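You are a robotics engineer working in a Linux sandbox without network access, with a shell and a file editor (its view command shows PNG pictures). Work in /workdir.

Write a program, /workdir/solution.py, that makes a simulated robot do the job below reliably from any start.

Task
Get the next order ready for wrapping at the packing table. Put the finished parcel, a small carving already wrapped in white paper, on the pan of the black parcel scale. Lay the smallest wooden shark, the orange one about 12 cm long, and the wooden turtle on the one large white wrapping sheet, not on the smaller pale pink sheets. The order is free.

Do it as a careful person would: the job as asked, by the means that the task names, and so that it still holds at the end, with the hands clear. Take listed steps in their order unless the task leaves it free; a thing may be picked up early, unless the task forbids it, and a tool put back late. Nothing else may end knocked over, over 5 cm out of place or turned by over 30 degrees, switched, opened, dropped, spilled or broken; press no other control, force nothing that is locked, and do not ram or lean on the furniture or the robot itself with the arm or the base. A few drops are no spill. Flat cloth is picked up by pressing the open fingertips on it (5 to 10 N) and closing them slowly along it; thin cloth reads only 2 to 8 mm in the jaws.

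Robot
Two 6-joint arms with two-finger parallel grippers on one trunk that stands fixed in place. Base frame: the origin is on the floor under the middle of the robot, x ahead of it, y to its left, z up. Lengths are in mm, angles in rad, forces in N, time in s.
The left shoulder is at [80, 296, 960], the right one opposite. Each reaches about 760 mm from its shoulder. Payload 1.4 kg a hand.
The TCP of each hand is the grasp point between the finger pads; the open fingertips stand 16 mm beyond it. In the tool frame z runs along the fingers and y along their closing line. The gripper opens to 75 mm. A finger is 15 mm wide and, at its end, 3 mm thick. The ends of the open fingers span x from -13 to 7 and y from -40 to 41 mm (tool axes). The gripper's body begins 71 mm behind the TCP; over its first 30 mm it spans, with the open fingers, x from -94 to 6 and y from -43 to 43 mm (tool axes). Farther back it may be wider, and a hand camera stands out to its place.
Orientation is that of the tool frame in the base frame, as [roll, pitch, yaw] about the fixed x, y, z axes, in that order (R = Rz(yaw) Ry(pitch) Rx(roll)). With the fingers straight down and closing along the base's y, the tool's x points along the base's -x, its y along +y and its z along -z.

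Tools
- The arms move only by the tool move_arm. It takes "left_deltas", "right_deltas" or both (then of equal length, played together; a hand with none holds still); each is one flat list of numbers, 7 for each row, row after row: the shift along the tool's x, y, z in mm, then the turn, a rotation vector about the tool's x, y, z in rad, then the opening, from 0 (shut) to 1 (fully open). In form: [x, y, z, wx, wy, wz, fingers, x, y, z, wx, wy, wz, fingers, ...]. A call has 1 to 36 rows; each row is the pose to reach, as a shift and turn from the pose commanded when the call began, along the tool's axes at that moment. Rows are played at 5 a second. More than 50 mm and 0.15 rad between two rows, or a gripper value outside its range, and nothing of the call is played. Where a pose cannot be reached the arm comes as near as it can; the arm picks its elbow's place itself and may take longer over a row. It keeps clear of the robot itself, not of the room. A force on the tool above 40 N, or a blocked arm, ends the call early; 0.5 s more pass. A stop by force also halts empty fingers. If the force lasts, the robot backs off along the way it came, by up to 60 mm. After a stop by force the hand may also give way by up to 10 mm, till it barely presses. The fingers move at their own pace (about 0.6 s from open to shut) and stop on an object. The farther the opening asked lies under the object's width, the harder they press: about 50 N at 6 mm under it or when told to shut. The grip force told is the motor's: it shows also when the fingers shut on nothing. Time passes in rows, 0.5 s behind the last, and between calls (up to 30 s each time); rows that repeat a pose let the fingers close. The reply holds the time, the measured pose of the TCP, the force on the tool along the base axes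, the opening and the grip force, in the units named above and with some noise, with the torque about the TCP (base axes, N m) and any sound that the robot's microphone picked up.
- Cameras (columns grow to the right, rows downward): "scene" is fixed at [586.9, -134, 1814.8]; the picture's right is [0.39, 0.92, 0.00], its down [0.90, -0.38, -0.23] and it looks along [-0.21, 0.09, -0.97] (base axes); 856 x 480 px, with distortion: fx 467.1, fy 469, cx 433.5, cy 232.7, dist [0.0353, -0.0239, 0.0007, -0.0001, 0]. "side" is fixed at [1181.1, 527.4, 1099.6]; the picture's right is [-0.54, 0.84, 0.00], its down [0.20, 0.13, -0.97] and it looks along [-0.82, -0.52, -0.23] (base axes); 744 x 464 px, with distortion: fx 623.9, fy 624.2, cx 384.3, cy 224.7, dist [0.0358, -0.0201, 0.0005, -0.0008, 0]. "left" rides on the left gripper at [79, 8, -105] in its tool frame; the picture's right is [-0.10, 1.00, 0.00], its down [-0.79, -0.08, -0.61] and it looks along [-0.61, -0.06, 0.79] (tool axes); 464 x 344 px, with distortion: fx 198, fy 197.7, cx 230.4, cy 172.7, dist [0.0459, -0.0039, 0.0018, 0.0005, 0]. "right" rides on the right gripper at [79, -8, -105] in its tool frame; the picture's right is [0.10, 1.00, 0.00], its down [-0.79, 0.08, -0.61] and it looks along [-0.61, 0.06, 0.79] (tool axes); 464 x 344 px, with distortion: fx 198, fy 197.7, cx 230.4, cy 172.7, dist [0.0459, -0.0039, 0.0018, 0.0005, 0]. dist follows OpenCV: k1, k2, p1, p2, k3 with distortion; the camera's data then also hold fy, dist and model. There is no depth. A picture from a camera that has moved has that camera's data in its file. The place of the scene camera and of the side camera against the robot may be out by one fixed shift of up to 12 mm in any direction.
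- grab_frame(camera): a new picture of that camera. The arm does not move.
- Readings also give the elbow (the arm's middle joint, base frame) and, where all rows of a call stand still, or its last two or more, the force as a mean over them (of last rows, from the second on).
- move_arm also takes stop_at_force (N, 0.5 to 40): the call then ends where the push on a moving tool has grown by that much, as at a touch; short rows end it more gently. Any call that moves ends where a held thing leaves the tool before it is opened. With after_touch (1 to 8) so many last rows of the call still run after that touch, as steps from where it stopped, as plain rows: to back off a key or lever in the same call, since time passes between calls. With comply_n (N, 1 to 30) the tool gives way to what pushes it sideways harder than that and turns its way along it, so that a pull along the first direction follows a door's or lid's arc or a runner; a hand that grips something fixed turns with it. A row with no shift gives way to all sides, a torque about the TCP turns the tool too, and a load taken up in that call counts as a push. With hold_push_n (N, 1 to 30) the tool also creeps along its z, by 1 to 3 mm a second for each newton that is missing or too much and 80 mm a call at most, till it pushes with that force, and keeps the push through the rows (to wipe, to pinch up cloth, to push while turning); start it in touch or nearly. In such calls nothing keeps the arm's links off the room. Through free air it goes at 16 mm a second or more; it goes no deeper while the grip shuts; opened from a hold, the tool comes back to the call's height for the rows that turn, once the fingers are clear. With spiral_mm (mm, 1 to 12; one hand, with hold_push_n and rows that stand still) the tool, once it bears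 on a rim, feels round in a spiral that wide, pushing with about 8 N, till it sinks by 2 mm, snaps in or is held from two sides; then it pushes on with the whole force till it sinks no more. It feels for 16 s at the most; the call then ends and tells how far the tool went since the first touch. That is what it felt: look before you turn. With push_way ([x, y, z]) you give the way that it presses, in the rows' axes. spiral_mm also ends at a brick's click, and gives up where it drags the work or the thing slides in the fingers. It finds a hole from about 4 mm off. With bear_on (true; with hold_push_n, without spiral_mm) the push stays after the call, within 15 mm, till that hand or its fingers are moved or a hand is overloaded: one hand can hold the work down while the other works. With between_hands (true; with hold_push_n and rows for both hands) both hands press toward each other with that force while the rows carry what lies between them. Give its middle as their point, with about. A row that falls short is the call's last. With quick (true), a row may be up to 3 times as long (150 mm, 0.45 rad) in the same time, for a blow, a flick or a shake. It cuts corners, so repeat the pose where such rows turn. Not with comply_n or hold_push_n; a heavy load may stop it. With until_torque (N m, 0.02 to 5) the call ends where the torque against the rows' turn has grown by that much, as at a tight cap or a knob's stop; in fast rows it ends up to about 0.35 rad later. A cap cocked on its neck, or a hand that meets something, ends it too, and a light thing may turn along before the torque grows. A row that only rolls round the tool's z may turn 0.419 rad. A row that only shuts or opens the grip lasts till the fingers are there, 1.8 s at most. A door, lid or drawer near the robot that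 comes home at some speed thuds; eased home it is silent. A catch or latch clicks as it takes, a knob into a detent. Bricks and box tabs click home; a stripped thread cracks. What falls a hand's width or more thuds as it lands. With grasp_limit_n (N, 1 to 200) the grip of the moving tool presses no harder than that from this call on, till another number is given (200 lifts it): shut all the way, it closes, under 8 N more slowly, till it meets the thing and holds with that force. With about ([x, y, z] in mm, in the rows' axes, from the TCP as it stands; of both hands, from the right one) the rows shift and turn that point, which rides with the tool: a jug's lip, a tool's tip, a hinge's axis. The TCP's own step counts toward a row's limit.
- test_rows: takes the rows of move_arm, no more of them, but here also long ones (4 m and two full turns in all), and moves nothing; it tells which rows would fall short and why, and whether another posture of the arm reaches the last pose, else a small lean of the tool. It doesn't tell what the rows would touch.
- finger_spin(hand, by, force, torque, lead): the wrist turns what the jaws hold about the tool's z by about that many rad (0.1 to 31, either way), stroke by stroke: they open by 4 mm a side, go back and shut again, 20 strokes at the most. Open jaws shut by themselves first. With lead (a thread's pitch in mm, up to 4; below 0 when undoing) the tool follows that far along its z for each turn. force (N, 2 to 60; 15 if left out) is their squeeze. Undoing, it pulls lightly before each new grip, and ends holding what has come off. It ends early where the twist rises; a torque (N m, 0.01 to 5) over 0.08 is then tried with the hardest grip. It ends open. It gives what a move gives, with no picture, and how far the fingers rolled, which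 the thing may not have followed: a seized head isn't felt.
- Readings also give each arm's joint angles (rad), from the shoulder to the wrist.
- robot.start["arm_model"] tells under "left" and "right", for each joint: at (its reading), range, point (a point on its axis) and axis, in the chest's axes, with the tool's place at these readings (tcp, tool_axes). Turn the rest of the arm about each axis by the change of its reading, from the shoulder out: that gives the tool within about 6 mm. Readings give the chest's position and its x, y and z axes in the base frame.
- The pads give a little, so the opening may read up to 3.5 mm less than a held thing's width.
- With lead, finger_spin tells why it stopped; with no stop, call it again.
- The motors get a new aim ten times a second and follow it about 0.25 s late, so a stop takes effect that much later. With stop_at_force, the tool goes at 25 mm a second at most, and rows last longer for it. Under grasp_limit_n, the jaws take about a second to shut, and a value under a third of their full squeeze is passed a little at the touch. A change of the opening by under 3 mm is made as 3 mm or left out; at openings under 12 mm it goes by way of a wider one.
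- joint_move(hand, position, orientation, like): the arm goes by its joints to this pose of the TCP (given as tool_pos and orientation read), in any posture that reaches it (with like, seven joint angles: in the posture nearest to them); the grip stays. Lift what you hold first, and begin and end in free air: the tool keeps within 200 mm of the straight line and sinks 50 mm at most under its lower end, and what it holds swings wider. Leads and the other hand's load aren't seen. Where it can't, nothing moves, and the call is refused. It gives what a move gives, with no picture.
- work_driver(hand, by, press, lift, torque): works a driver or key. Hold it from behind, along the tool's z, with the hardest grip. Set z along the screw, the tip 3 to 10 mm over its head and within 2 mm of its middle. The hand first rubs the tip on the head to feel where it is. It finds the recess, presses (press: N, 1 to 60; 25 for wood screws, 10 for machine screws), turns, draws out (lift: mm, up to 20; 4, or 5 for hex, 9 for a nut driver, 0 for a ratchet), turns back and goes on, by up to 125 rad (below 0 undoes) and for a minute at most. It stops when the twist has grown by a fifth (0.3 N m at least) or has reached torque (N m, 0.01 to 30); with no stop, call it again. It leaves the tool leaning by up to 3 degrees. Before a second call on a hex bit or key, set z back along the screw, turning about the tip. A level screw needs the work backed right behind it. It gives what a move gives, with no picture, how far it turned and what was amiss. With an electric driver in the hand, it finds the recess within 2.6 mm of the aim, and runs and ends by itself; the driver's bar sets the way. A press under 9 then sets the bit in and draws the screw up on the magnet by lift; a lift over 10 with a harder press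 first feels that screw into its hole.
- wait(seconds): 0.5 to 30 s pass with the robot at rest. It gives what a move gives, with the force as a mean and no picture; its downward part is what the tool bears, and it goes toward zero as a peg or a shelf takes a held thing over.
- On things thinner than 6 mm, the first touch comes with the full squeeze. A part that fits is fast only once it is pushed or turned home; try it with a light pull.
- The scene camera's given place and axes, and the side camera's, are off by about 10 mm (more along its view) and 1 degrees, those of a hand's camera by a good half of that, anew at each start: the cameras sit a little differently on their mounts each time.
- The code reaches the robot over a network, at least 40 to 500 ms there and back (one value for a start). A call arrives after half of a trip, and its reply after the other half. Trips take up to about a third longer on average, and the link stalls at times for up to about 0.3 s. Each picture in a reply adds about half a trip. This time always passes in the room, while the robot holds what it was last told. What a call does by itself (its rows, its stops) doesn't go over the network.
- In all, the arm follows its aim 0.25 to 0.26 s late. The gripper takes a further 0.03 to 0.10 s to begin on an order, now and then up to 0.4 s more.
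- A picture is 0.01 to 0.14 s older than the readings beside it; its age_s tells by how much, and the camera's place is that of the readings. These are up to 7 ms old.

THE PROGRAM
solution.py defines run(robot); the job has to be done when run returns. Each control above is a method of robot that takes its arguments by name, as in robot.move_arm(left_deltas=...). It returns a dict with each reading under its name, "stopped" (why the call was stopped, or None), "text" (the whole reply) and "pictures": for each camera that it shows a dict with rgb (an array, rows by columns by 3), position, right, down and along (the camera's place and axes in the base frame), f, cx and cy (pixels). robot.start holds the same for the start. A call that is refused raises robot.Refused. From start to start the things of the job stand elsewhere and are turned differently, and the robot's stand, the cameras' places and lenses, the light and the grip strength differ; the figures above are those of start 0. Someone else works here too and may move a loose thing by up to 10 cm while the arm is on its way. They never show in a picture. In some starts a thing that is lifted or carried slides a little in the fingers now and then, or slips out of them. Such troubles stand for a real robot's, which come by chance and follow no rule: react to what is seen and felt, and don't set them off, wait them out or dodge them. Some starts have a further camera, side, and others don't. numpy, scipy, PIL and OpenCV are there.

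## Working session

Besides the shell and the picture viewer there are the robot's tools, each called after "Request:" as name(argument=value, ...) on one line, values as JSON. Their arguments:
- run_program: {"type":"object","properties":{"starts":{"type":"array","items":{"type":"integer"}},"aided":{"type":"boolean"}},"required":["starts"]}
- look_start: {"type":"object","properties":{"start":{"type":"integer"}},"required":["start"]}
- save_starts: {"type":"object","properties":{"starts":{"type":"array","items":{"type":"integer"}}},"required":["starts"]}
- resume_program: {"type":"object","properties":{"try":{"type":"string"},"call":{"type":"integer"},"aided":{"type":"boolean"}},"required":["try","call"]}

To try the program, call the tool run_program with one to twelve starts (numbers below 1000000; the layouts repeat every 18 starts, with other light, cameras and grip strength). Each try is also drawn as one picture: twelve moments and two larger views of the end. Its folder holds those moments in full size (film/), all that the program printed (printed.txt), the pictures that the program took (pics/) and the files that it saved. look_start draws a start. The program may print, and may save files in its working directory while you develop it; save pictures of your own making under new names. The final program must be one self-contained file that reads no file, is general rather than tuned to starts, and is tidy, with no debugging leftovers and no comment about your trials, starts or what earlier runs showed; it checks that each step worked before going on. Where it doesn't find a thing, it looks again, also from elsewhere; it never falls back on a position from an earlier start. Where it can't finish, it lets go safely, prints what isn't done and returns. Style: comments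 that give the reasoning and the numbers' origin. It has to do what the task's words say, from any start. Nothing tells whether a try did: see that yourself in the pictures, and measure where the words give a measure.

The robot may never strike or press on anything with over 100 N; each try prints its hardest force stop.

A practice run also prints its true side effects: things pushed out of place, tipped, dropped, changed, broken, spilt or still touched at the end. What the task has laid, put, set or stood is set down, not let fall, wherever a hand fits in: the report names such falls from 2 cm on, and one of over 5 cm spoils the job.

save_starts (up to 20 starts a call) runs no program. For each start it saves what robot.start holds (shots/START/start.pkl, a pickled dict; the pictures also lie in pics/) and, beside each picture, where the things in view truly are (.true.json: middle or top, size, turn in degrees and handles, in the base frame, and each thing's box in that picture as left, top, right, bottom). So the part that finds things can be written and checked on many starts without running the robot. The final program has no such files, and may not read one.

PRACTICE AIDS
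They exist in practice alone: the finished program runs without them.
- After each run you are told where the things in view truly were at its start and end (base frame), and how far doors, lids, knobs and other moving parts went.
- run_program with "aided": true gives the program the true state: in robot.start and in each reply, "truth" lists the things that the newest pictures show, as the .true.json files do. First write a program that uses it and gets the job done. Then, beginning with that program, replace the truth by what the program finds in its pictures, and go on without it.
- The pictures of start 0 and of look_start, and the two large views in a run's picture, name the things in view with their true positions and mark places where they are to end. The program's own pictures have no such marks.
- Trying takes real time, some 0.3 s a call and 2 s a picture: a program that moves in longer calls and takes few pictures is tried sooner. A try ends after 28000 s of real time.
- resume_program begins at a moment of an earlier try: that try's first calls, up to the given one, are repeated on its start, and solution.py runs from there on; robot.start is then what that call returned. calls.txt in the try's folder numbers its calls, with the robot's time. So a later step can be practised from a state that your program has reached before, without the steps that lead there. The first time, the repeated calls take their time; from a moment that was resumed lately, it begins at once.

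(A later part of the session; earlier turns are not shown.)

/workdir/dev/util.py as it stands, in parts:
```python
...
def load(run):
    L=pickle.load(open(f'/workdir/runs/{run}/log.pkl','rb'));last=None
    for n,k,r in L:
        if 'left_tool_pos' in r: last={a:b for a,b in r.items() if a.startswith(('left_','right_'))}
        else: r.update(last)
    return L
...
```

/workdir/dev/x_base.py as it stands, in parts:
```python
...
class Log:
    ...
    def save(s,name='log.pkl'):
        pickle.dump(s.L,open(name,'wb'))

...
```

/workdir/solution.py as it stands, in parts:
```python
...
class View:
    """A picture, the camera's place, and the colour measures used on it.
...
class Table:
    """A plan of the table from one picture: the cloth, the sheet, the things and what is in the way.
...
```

View /workdir/runs/032_start512/film.png

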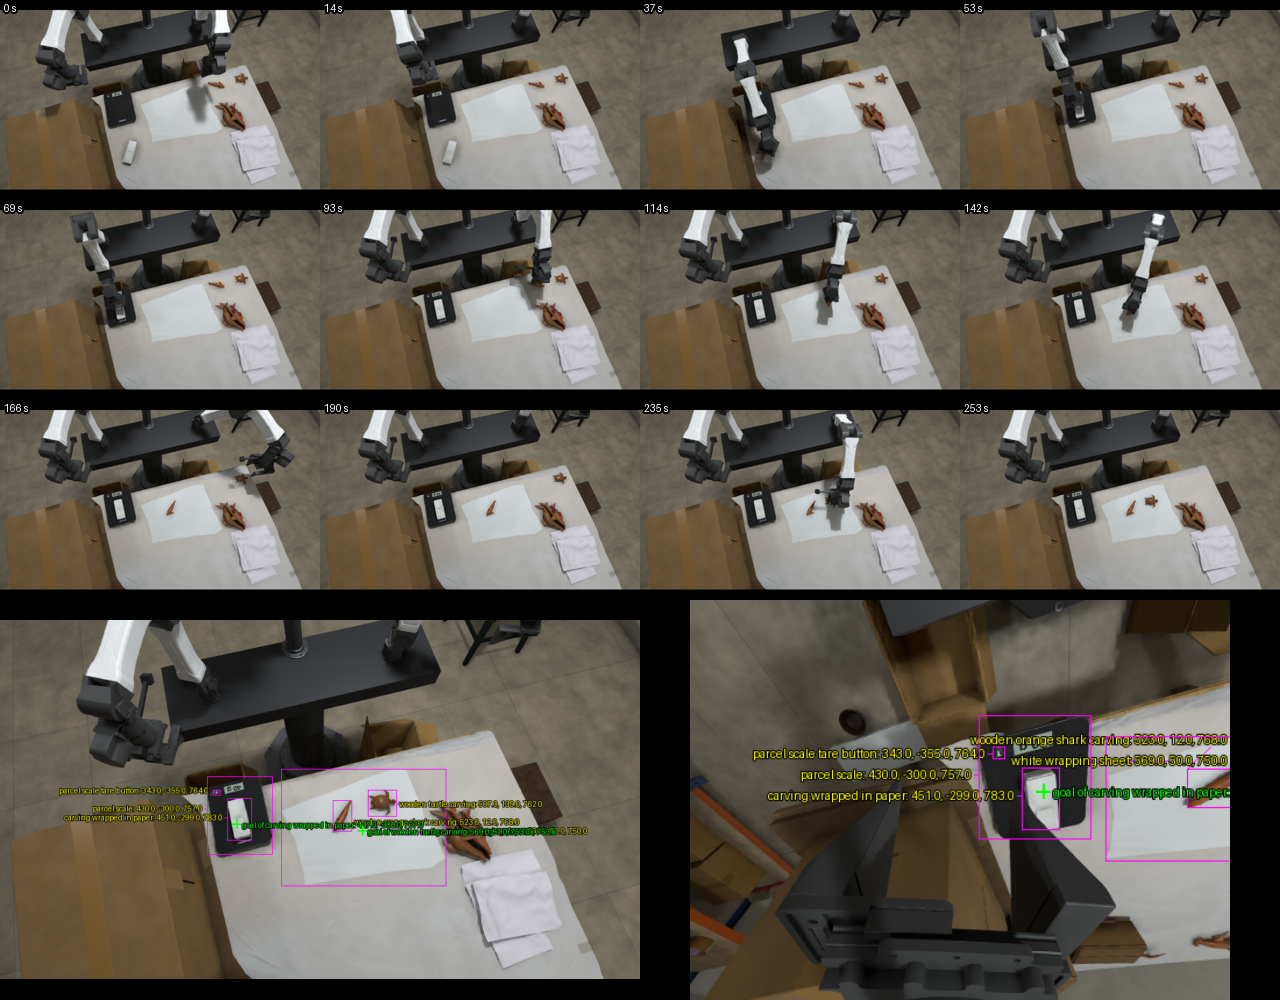

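View /workdir/runs/032_start517/film.png

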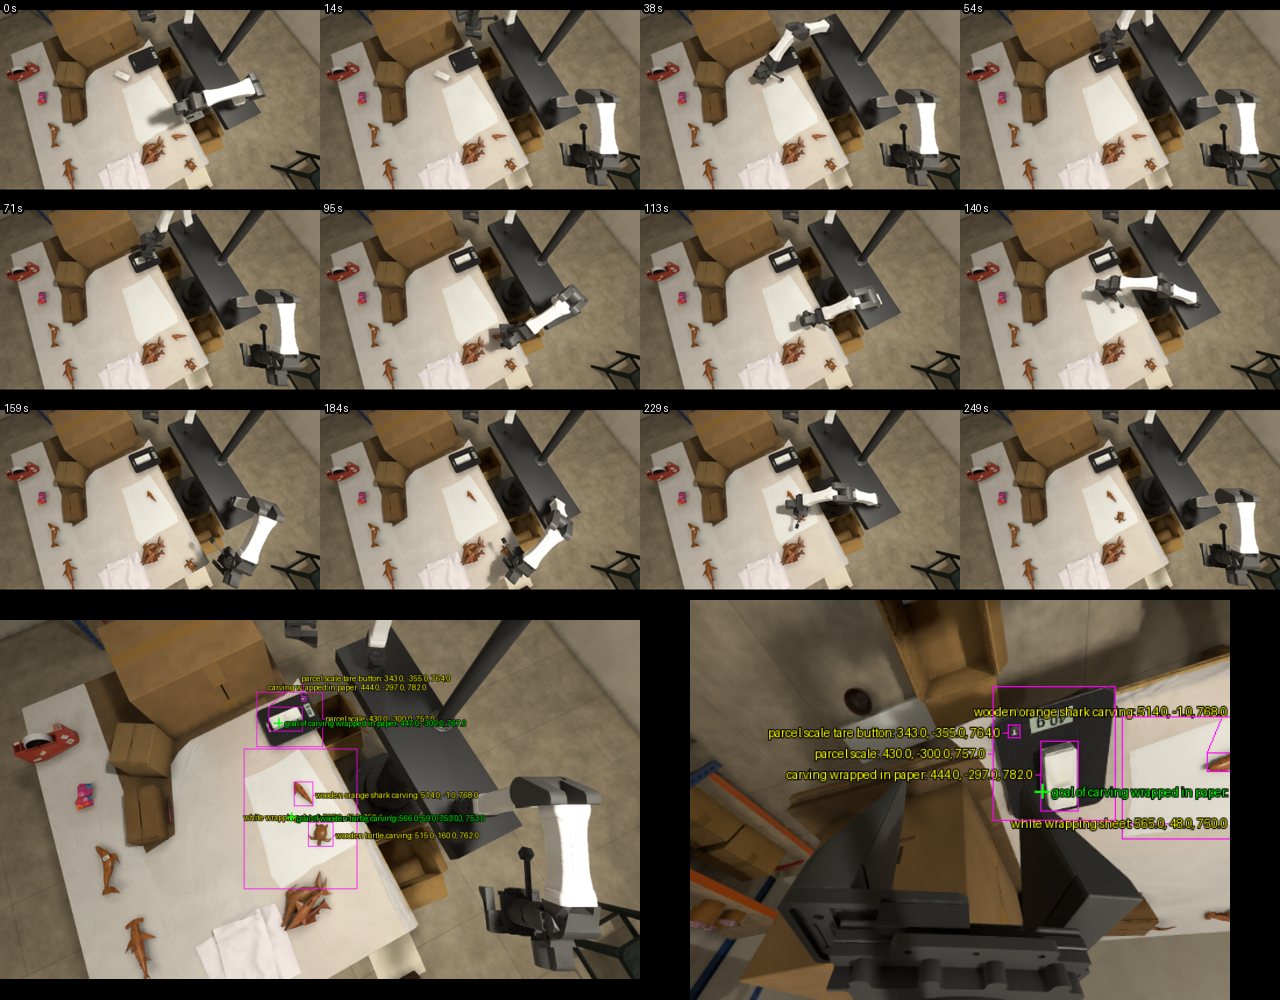

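```bash
cd /workdir; export OMP_NUM_THREADS=1 OPENBLAS_NUM_THREADS=1; cat dev/lib.py | head -40; cat > /tmp/mv.py <<'E'
import sys,glob,json,numpy as np
from PIL import Image
g={'__name__':'sol'}
import importlib.util
spec=importlib.util.spec_from_file_location('sol','/workdir/solution.py');m=importlib.util.module_from_spec(spec);sys.modules['sol']=m;spec.loader.exec_module(m)
for r in sys.argv[1:]:
    t=None;print(r)
    for f in sorted(glob.glob(r+'/pics/*_scene.png'))[1:]:
        d=json.load(open(f[:-3]+'json'));d['rgb']=np.array(Image.open(f).convert('RGB'))
        t=m.Table(m.View(d),m.SCENE_DOUBT,t)
        print('  ',f.split('/')[-1],{k.name:(np.round(v.at[:2]).tolist(),round(v.yaw/m.DEG)) for k,v in t.poses.items() if k is not m.SCALE})
E
(python /tmp/mv.py runs/031_start503 runs/031_start504 runs/031_start505 > /tmp/a.txt &  python /tmp/mv.py runs/032_start509 runs/032_start511 runs/032_start517 runs/032_start512 > /tmp/b.txt; wait); cat /tmp/a.txt /tmp/b.txt
python - <<'E'
from PIL import Image; import glob
f=sorted(glob.glob('/workdir/runs/032_start511/pics/*_scene.png'))[-1]
Image.open(f).resize((1712,960),Image.LANCZOS).save('/tmp/end511.png')
E
```

```text
import glob as _g
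exec(''.join(open(f).read() for f in sorted(_g.glob('/workdir/src/*.py'))))
runs/031_start503
   005_scene.png {'parcel': ([668.0, -269.0], 5), 'shark': ([410.0, 377.0], 77), 'turtle': ([440.0, 520.0], -38)}
   027_scene.png {'parcel': ([749.0, -291.0], 1), 'shark': ([410.0, 377.0], 77), 'turtle': ([439.0, 520.0], -38)}
   076_scene.png {'parcel': ([749.0, -291.0], -179), 'shark': ([506.0, 46.0], 80), 'turtle': ([439.0, 520.0], -38)}
   127_scene.png {'parcel': ([749.0, -291.0], 1), 'shark': ([507.0, 46.0], 79), 'turtle': ([562.0, 164.0], -14)}
   160_scene.png {'parcel': ([733.0, -292.0], 0), 'shark': ([507.0, 46.0], 79), 'turtle': ([562.0, 164.0], -14)}
   212_scene.png {'parcel': ([452.0, -299.0], 0), 'shark': ([507.0, 46.0], 79), 'turtle': ([562.0, 164.0], -14)}
runs/031_start504
   006_scene.png {'parcel': ([628.0, -255.0], -159), 'shark': ([448.0, 324.0], 2), 'turtle': ([444.0, 421.0], 173)}
   029_scene.png {'parcel': ([639.0, -350.0], 24), 'shark': ([448.0, 324.0], 2), 'turtle': ([444.0, 421.0], 173)}
   083_scene.png {'parcel': ([639.0, -350.0], 24), 'shark': ([504.0, 90.0], -135), 'turtle': ([444.0, 421.0], 173)}
   135_scene.png {'parcel': ([639.0, -349.0], 24), 'shark': ([505.0, 88.0], -135), 'turtle': ([524.0, -26.0], 148)}
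   188_scene.png {'parcel': ([438.0, -281.0], -6), 'shark': ([505.0, 88.0], -135), 'turtle': ([524.0, -26.0], 148)}
runs/031_start505
   006_scene.png {'parcel': ([649.0, -260.0], -170), 'shark': ([409.0, 328.0], 2), 'turtle': ([411.0, 430.0], -18)}
   028_scene.png {'parcel': ([705.0, -233.0], 9), 'shark': ([409.0, 328.0], 2), 'turtle': ([411.0, 430.0], -18)}
   079_scene.png {'parcel': ([705.0, -233.0], -171), 'shark': ([477.0, 4.0], 82), 'turtle': ([411.0, 430.0], -18)}
   126_scene.png {'parcel': ([705.0, -233.0], 9), 'shark': ([477.0, 4.0], 82), 'turtle': ([462.0, 162.0], 3)}
   177_scene.png {'parcel': ([403.0, -292.0], 179), 'shark': ([477.0, 4.0], 82), 'turtle': ([462.0, 162.0], 3)}
runs/032_start509
   006_scene.png {'parcel': ([651.0, -204.0], -32), 'shark': ([385.0, 385.0], -110), 'turtle': ([388.0, 539.0], -90)}
   065_scene.png {'parcel': ([436.0, -247.0], 0), 'shark': ([385.0, 385.0], -110), 'turtle': ([388.0, 539.0], -90)}
   124_scene.png {'parcel': ([436.0, -248.0], 0), 'shark': ([517.0, -12.0], 137), 'turtle': ([388.0, 539.0], -90)}
   140_scene.png {'parcel': ([437.0, -248.0], 0), 'shark': ([517.0, -12.0], 137), 'turtle': ([385.0, 446.0], -130)}
   188_scene.png {'parcel': ([436.0, -248.0], 0), 'shark': ([517.0, -12.0], 137), 'turtle': ([496.0, 130.0], 69)}
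runs/032_start511
   006_scene.png {'parcel': ([598.0, -259.0], 130), 'shark': ([404.0, 294.0], -151), 'turtle': ([528.0, 486.0], 42)}
   069_scene.png {'parcel': ([425.0, -318.0], -2), 'shark': ([405.0, 293.0], -151), 'turtle': ([527.0, 486.0], 42)}
   122_scene.png {'parcel': ([426.0, -319.0], -1), 'shark': ([482.0, -48.0], 141), 'turtle': ([527.0, 486.0], 42)}
   137_scene.png {'parcel': ([425.0, -319.0], -1), 'shark': ([482.0, -48.0], 141), 'turtle': ([474.0, 462.0], 41)}
   183_scene.png {'parcel': ([425.0, -319.0], 179), 'shark': ([482.0, -48.0], 141), 'turtle': ([496.0, 106.0], 2)}
runs/032_start517
   005_scene.png {'parcel': ([617.0, -257.0], 128), 'shark': ([443.0, 330.0], -24), 'turtle': ([461.0, 527.0], -72)}
   069_scene.png {'parcel': ([421.0, -299.0], -1), 'shark': ([443.0, 330.0], -24), 'turtle': ([461.0, 527.0], -72)}
   125_scene.png {'parcel': ([421.0, -298.0], -1), 'shark': ([490.0, -11.0], -77), 'turtle': ([461.0, 527.0], -72)}
   140_scene.png {'parcel': ([421.0, -298.0], 179), 'shark': ([490.0, -11.0], -77), 'turtle': ([443.0, 438.0], -75)}
   198_scene.png {'parcel': ([421.0, -298.0], 179), 'shark': ([490.0, -11.0], -77), 'turtle': ([497.0, 151.0], 55)}
runs/032_start512
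   005_scene.png {'parcel': ([694.0, -285.0], 150), 'shark': ([444.0, 333.0], 61), 'turtle': ([447.0, 499.0], 79)}
   062_scene.png {'parcel': ([445.0, -288.0], 179), 'shark': ([444.0, 333.0], 61), 'turtle': ([447.0, 499.0], 79)}
   117_scene.png {'parcel': ([445.0, -288.0], 179), 'shark': ([516.0, 10.0], -44), 'turtle': ([447.0, 499.0], 79)}
   140_scene.png {'parcel': ([445.0, -288.0], 179), 'shark': ([516.0, 10.0], -44), 'turtle': ([441.0, 492.0], 78)}
   186_scene.png {'parcel': ([445.0, -288.0], 179), 'shark': ([516.0, 10.0], -44), 'turtle': ([502.0, 139.0], 75)}
```

View /tmp/end511.png

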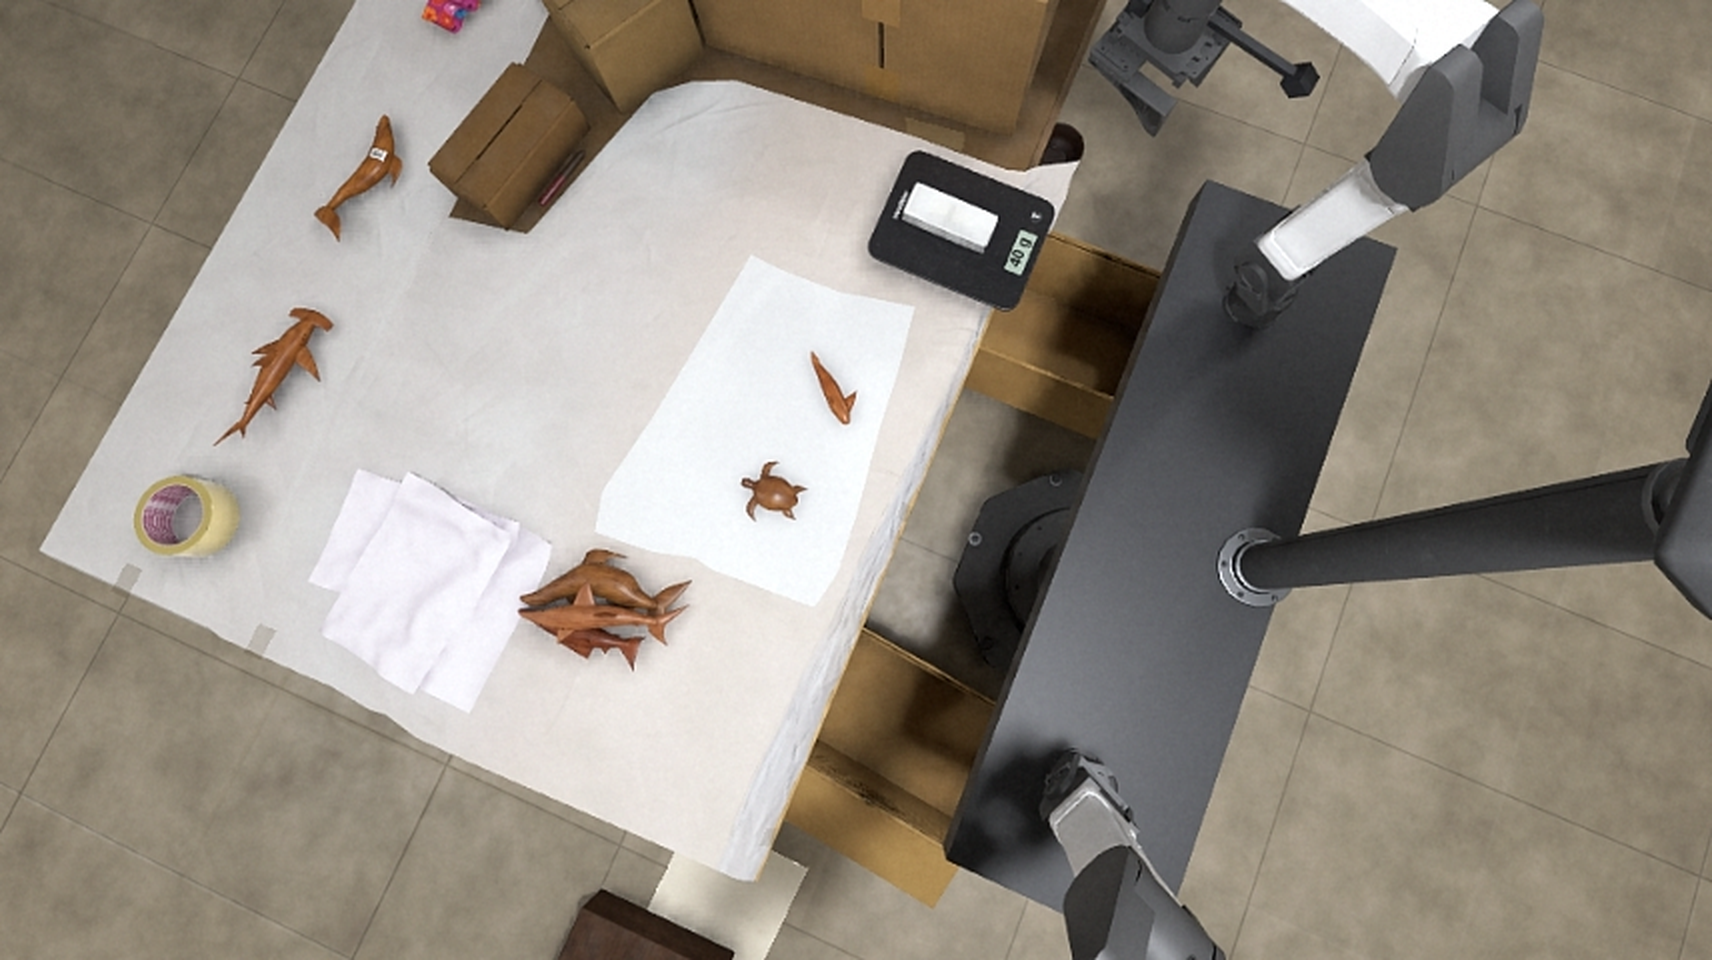

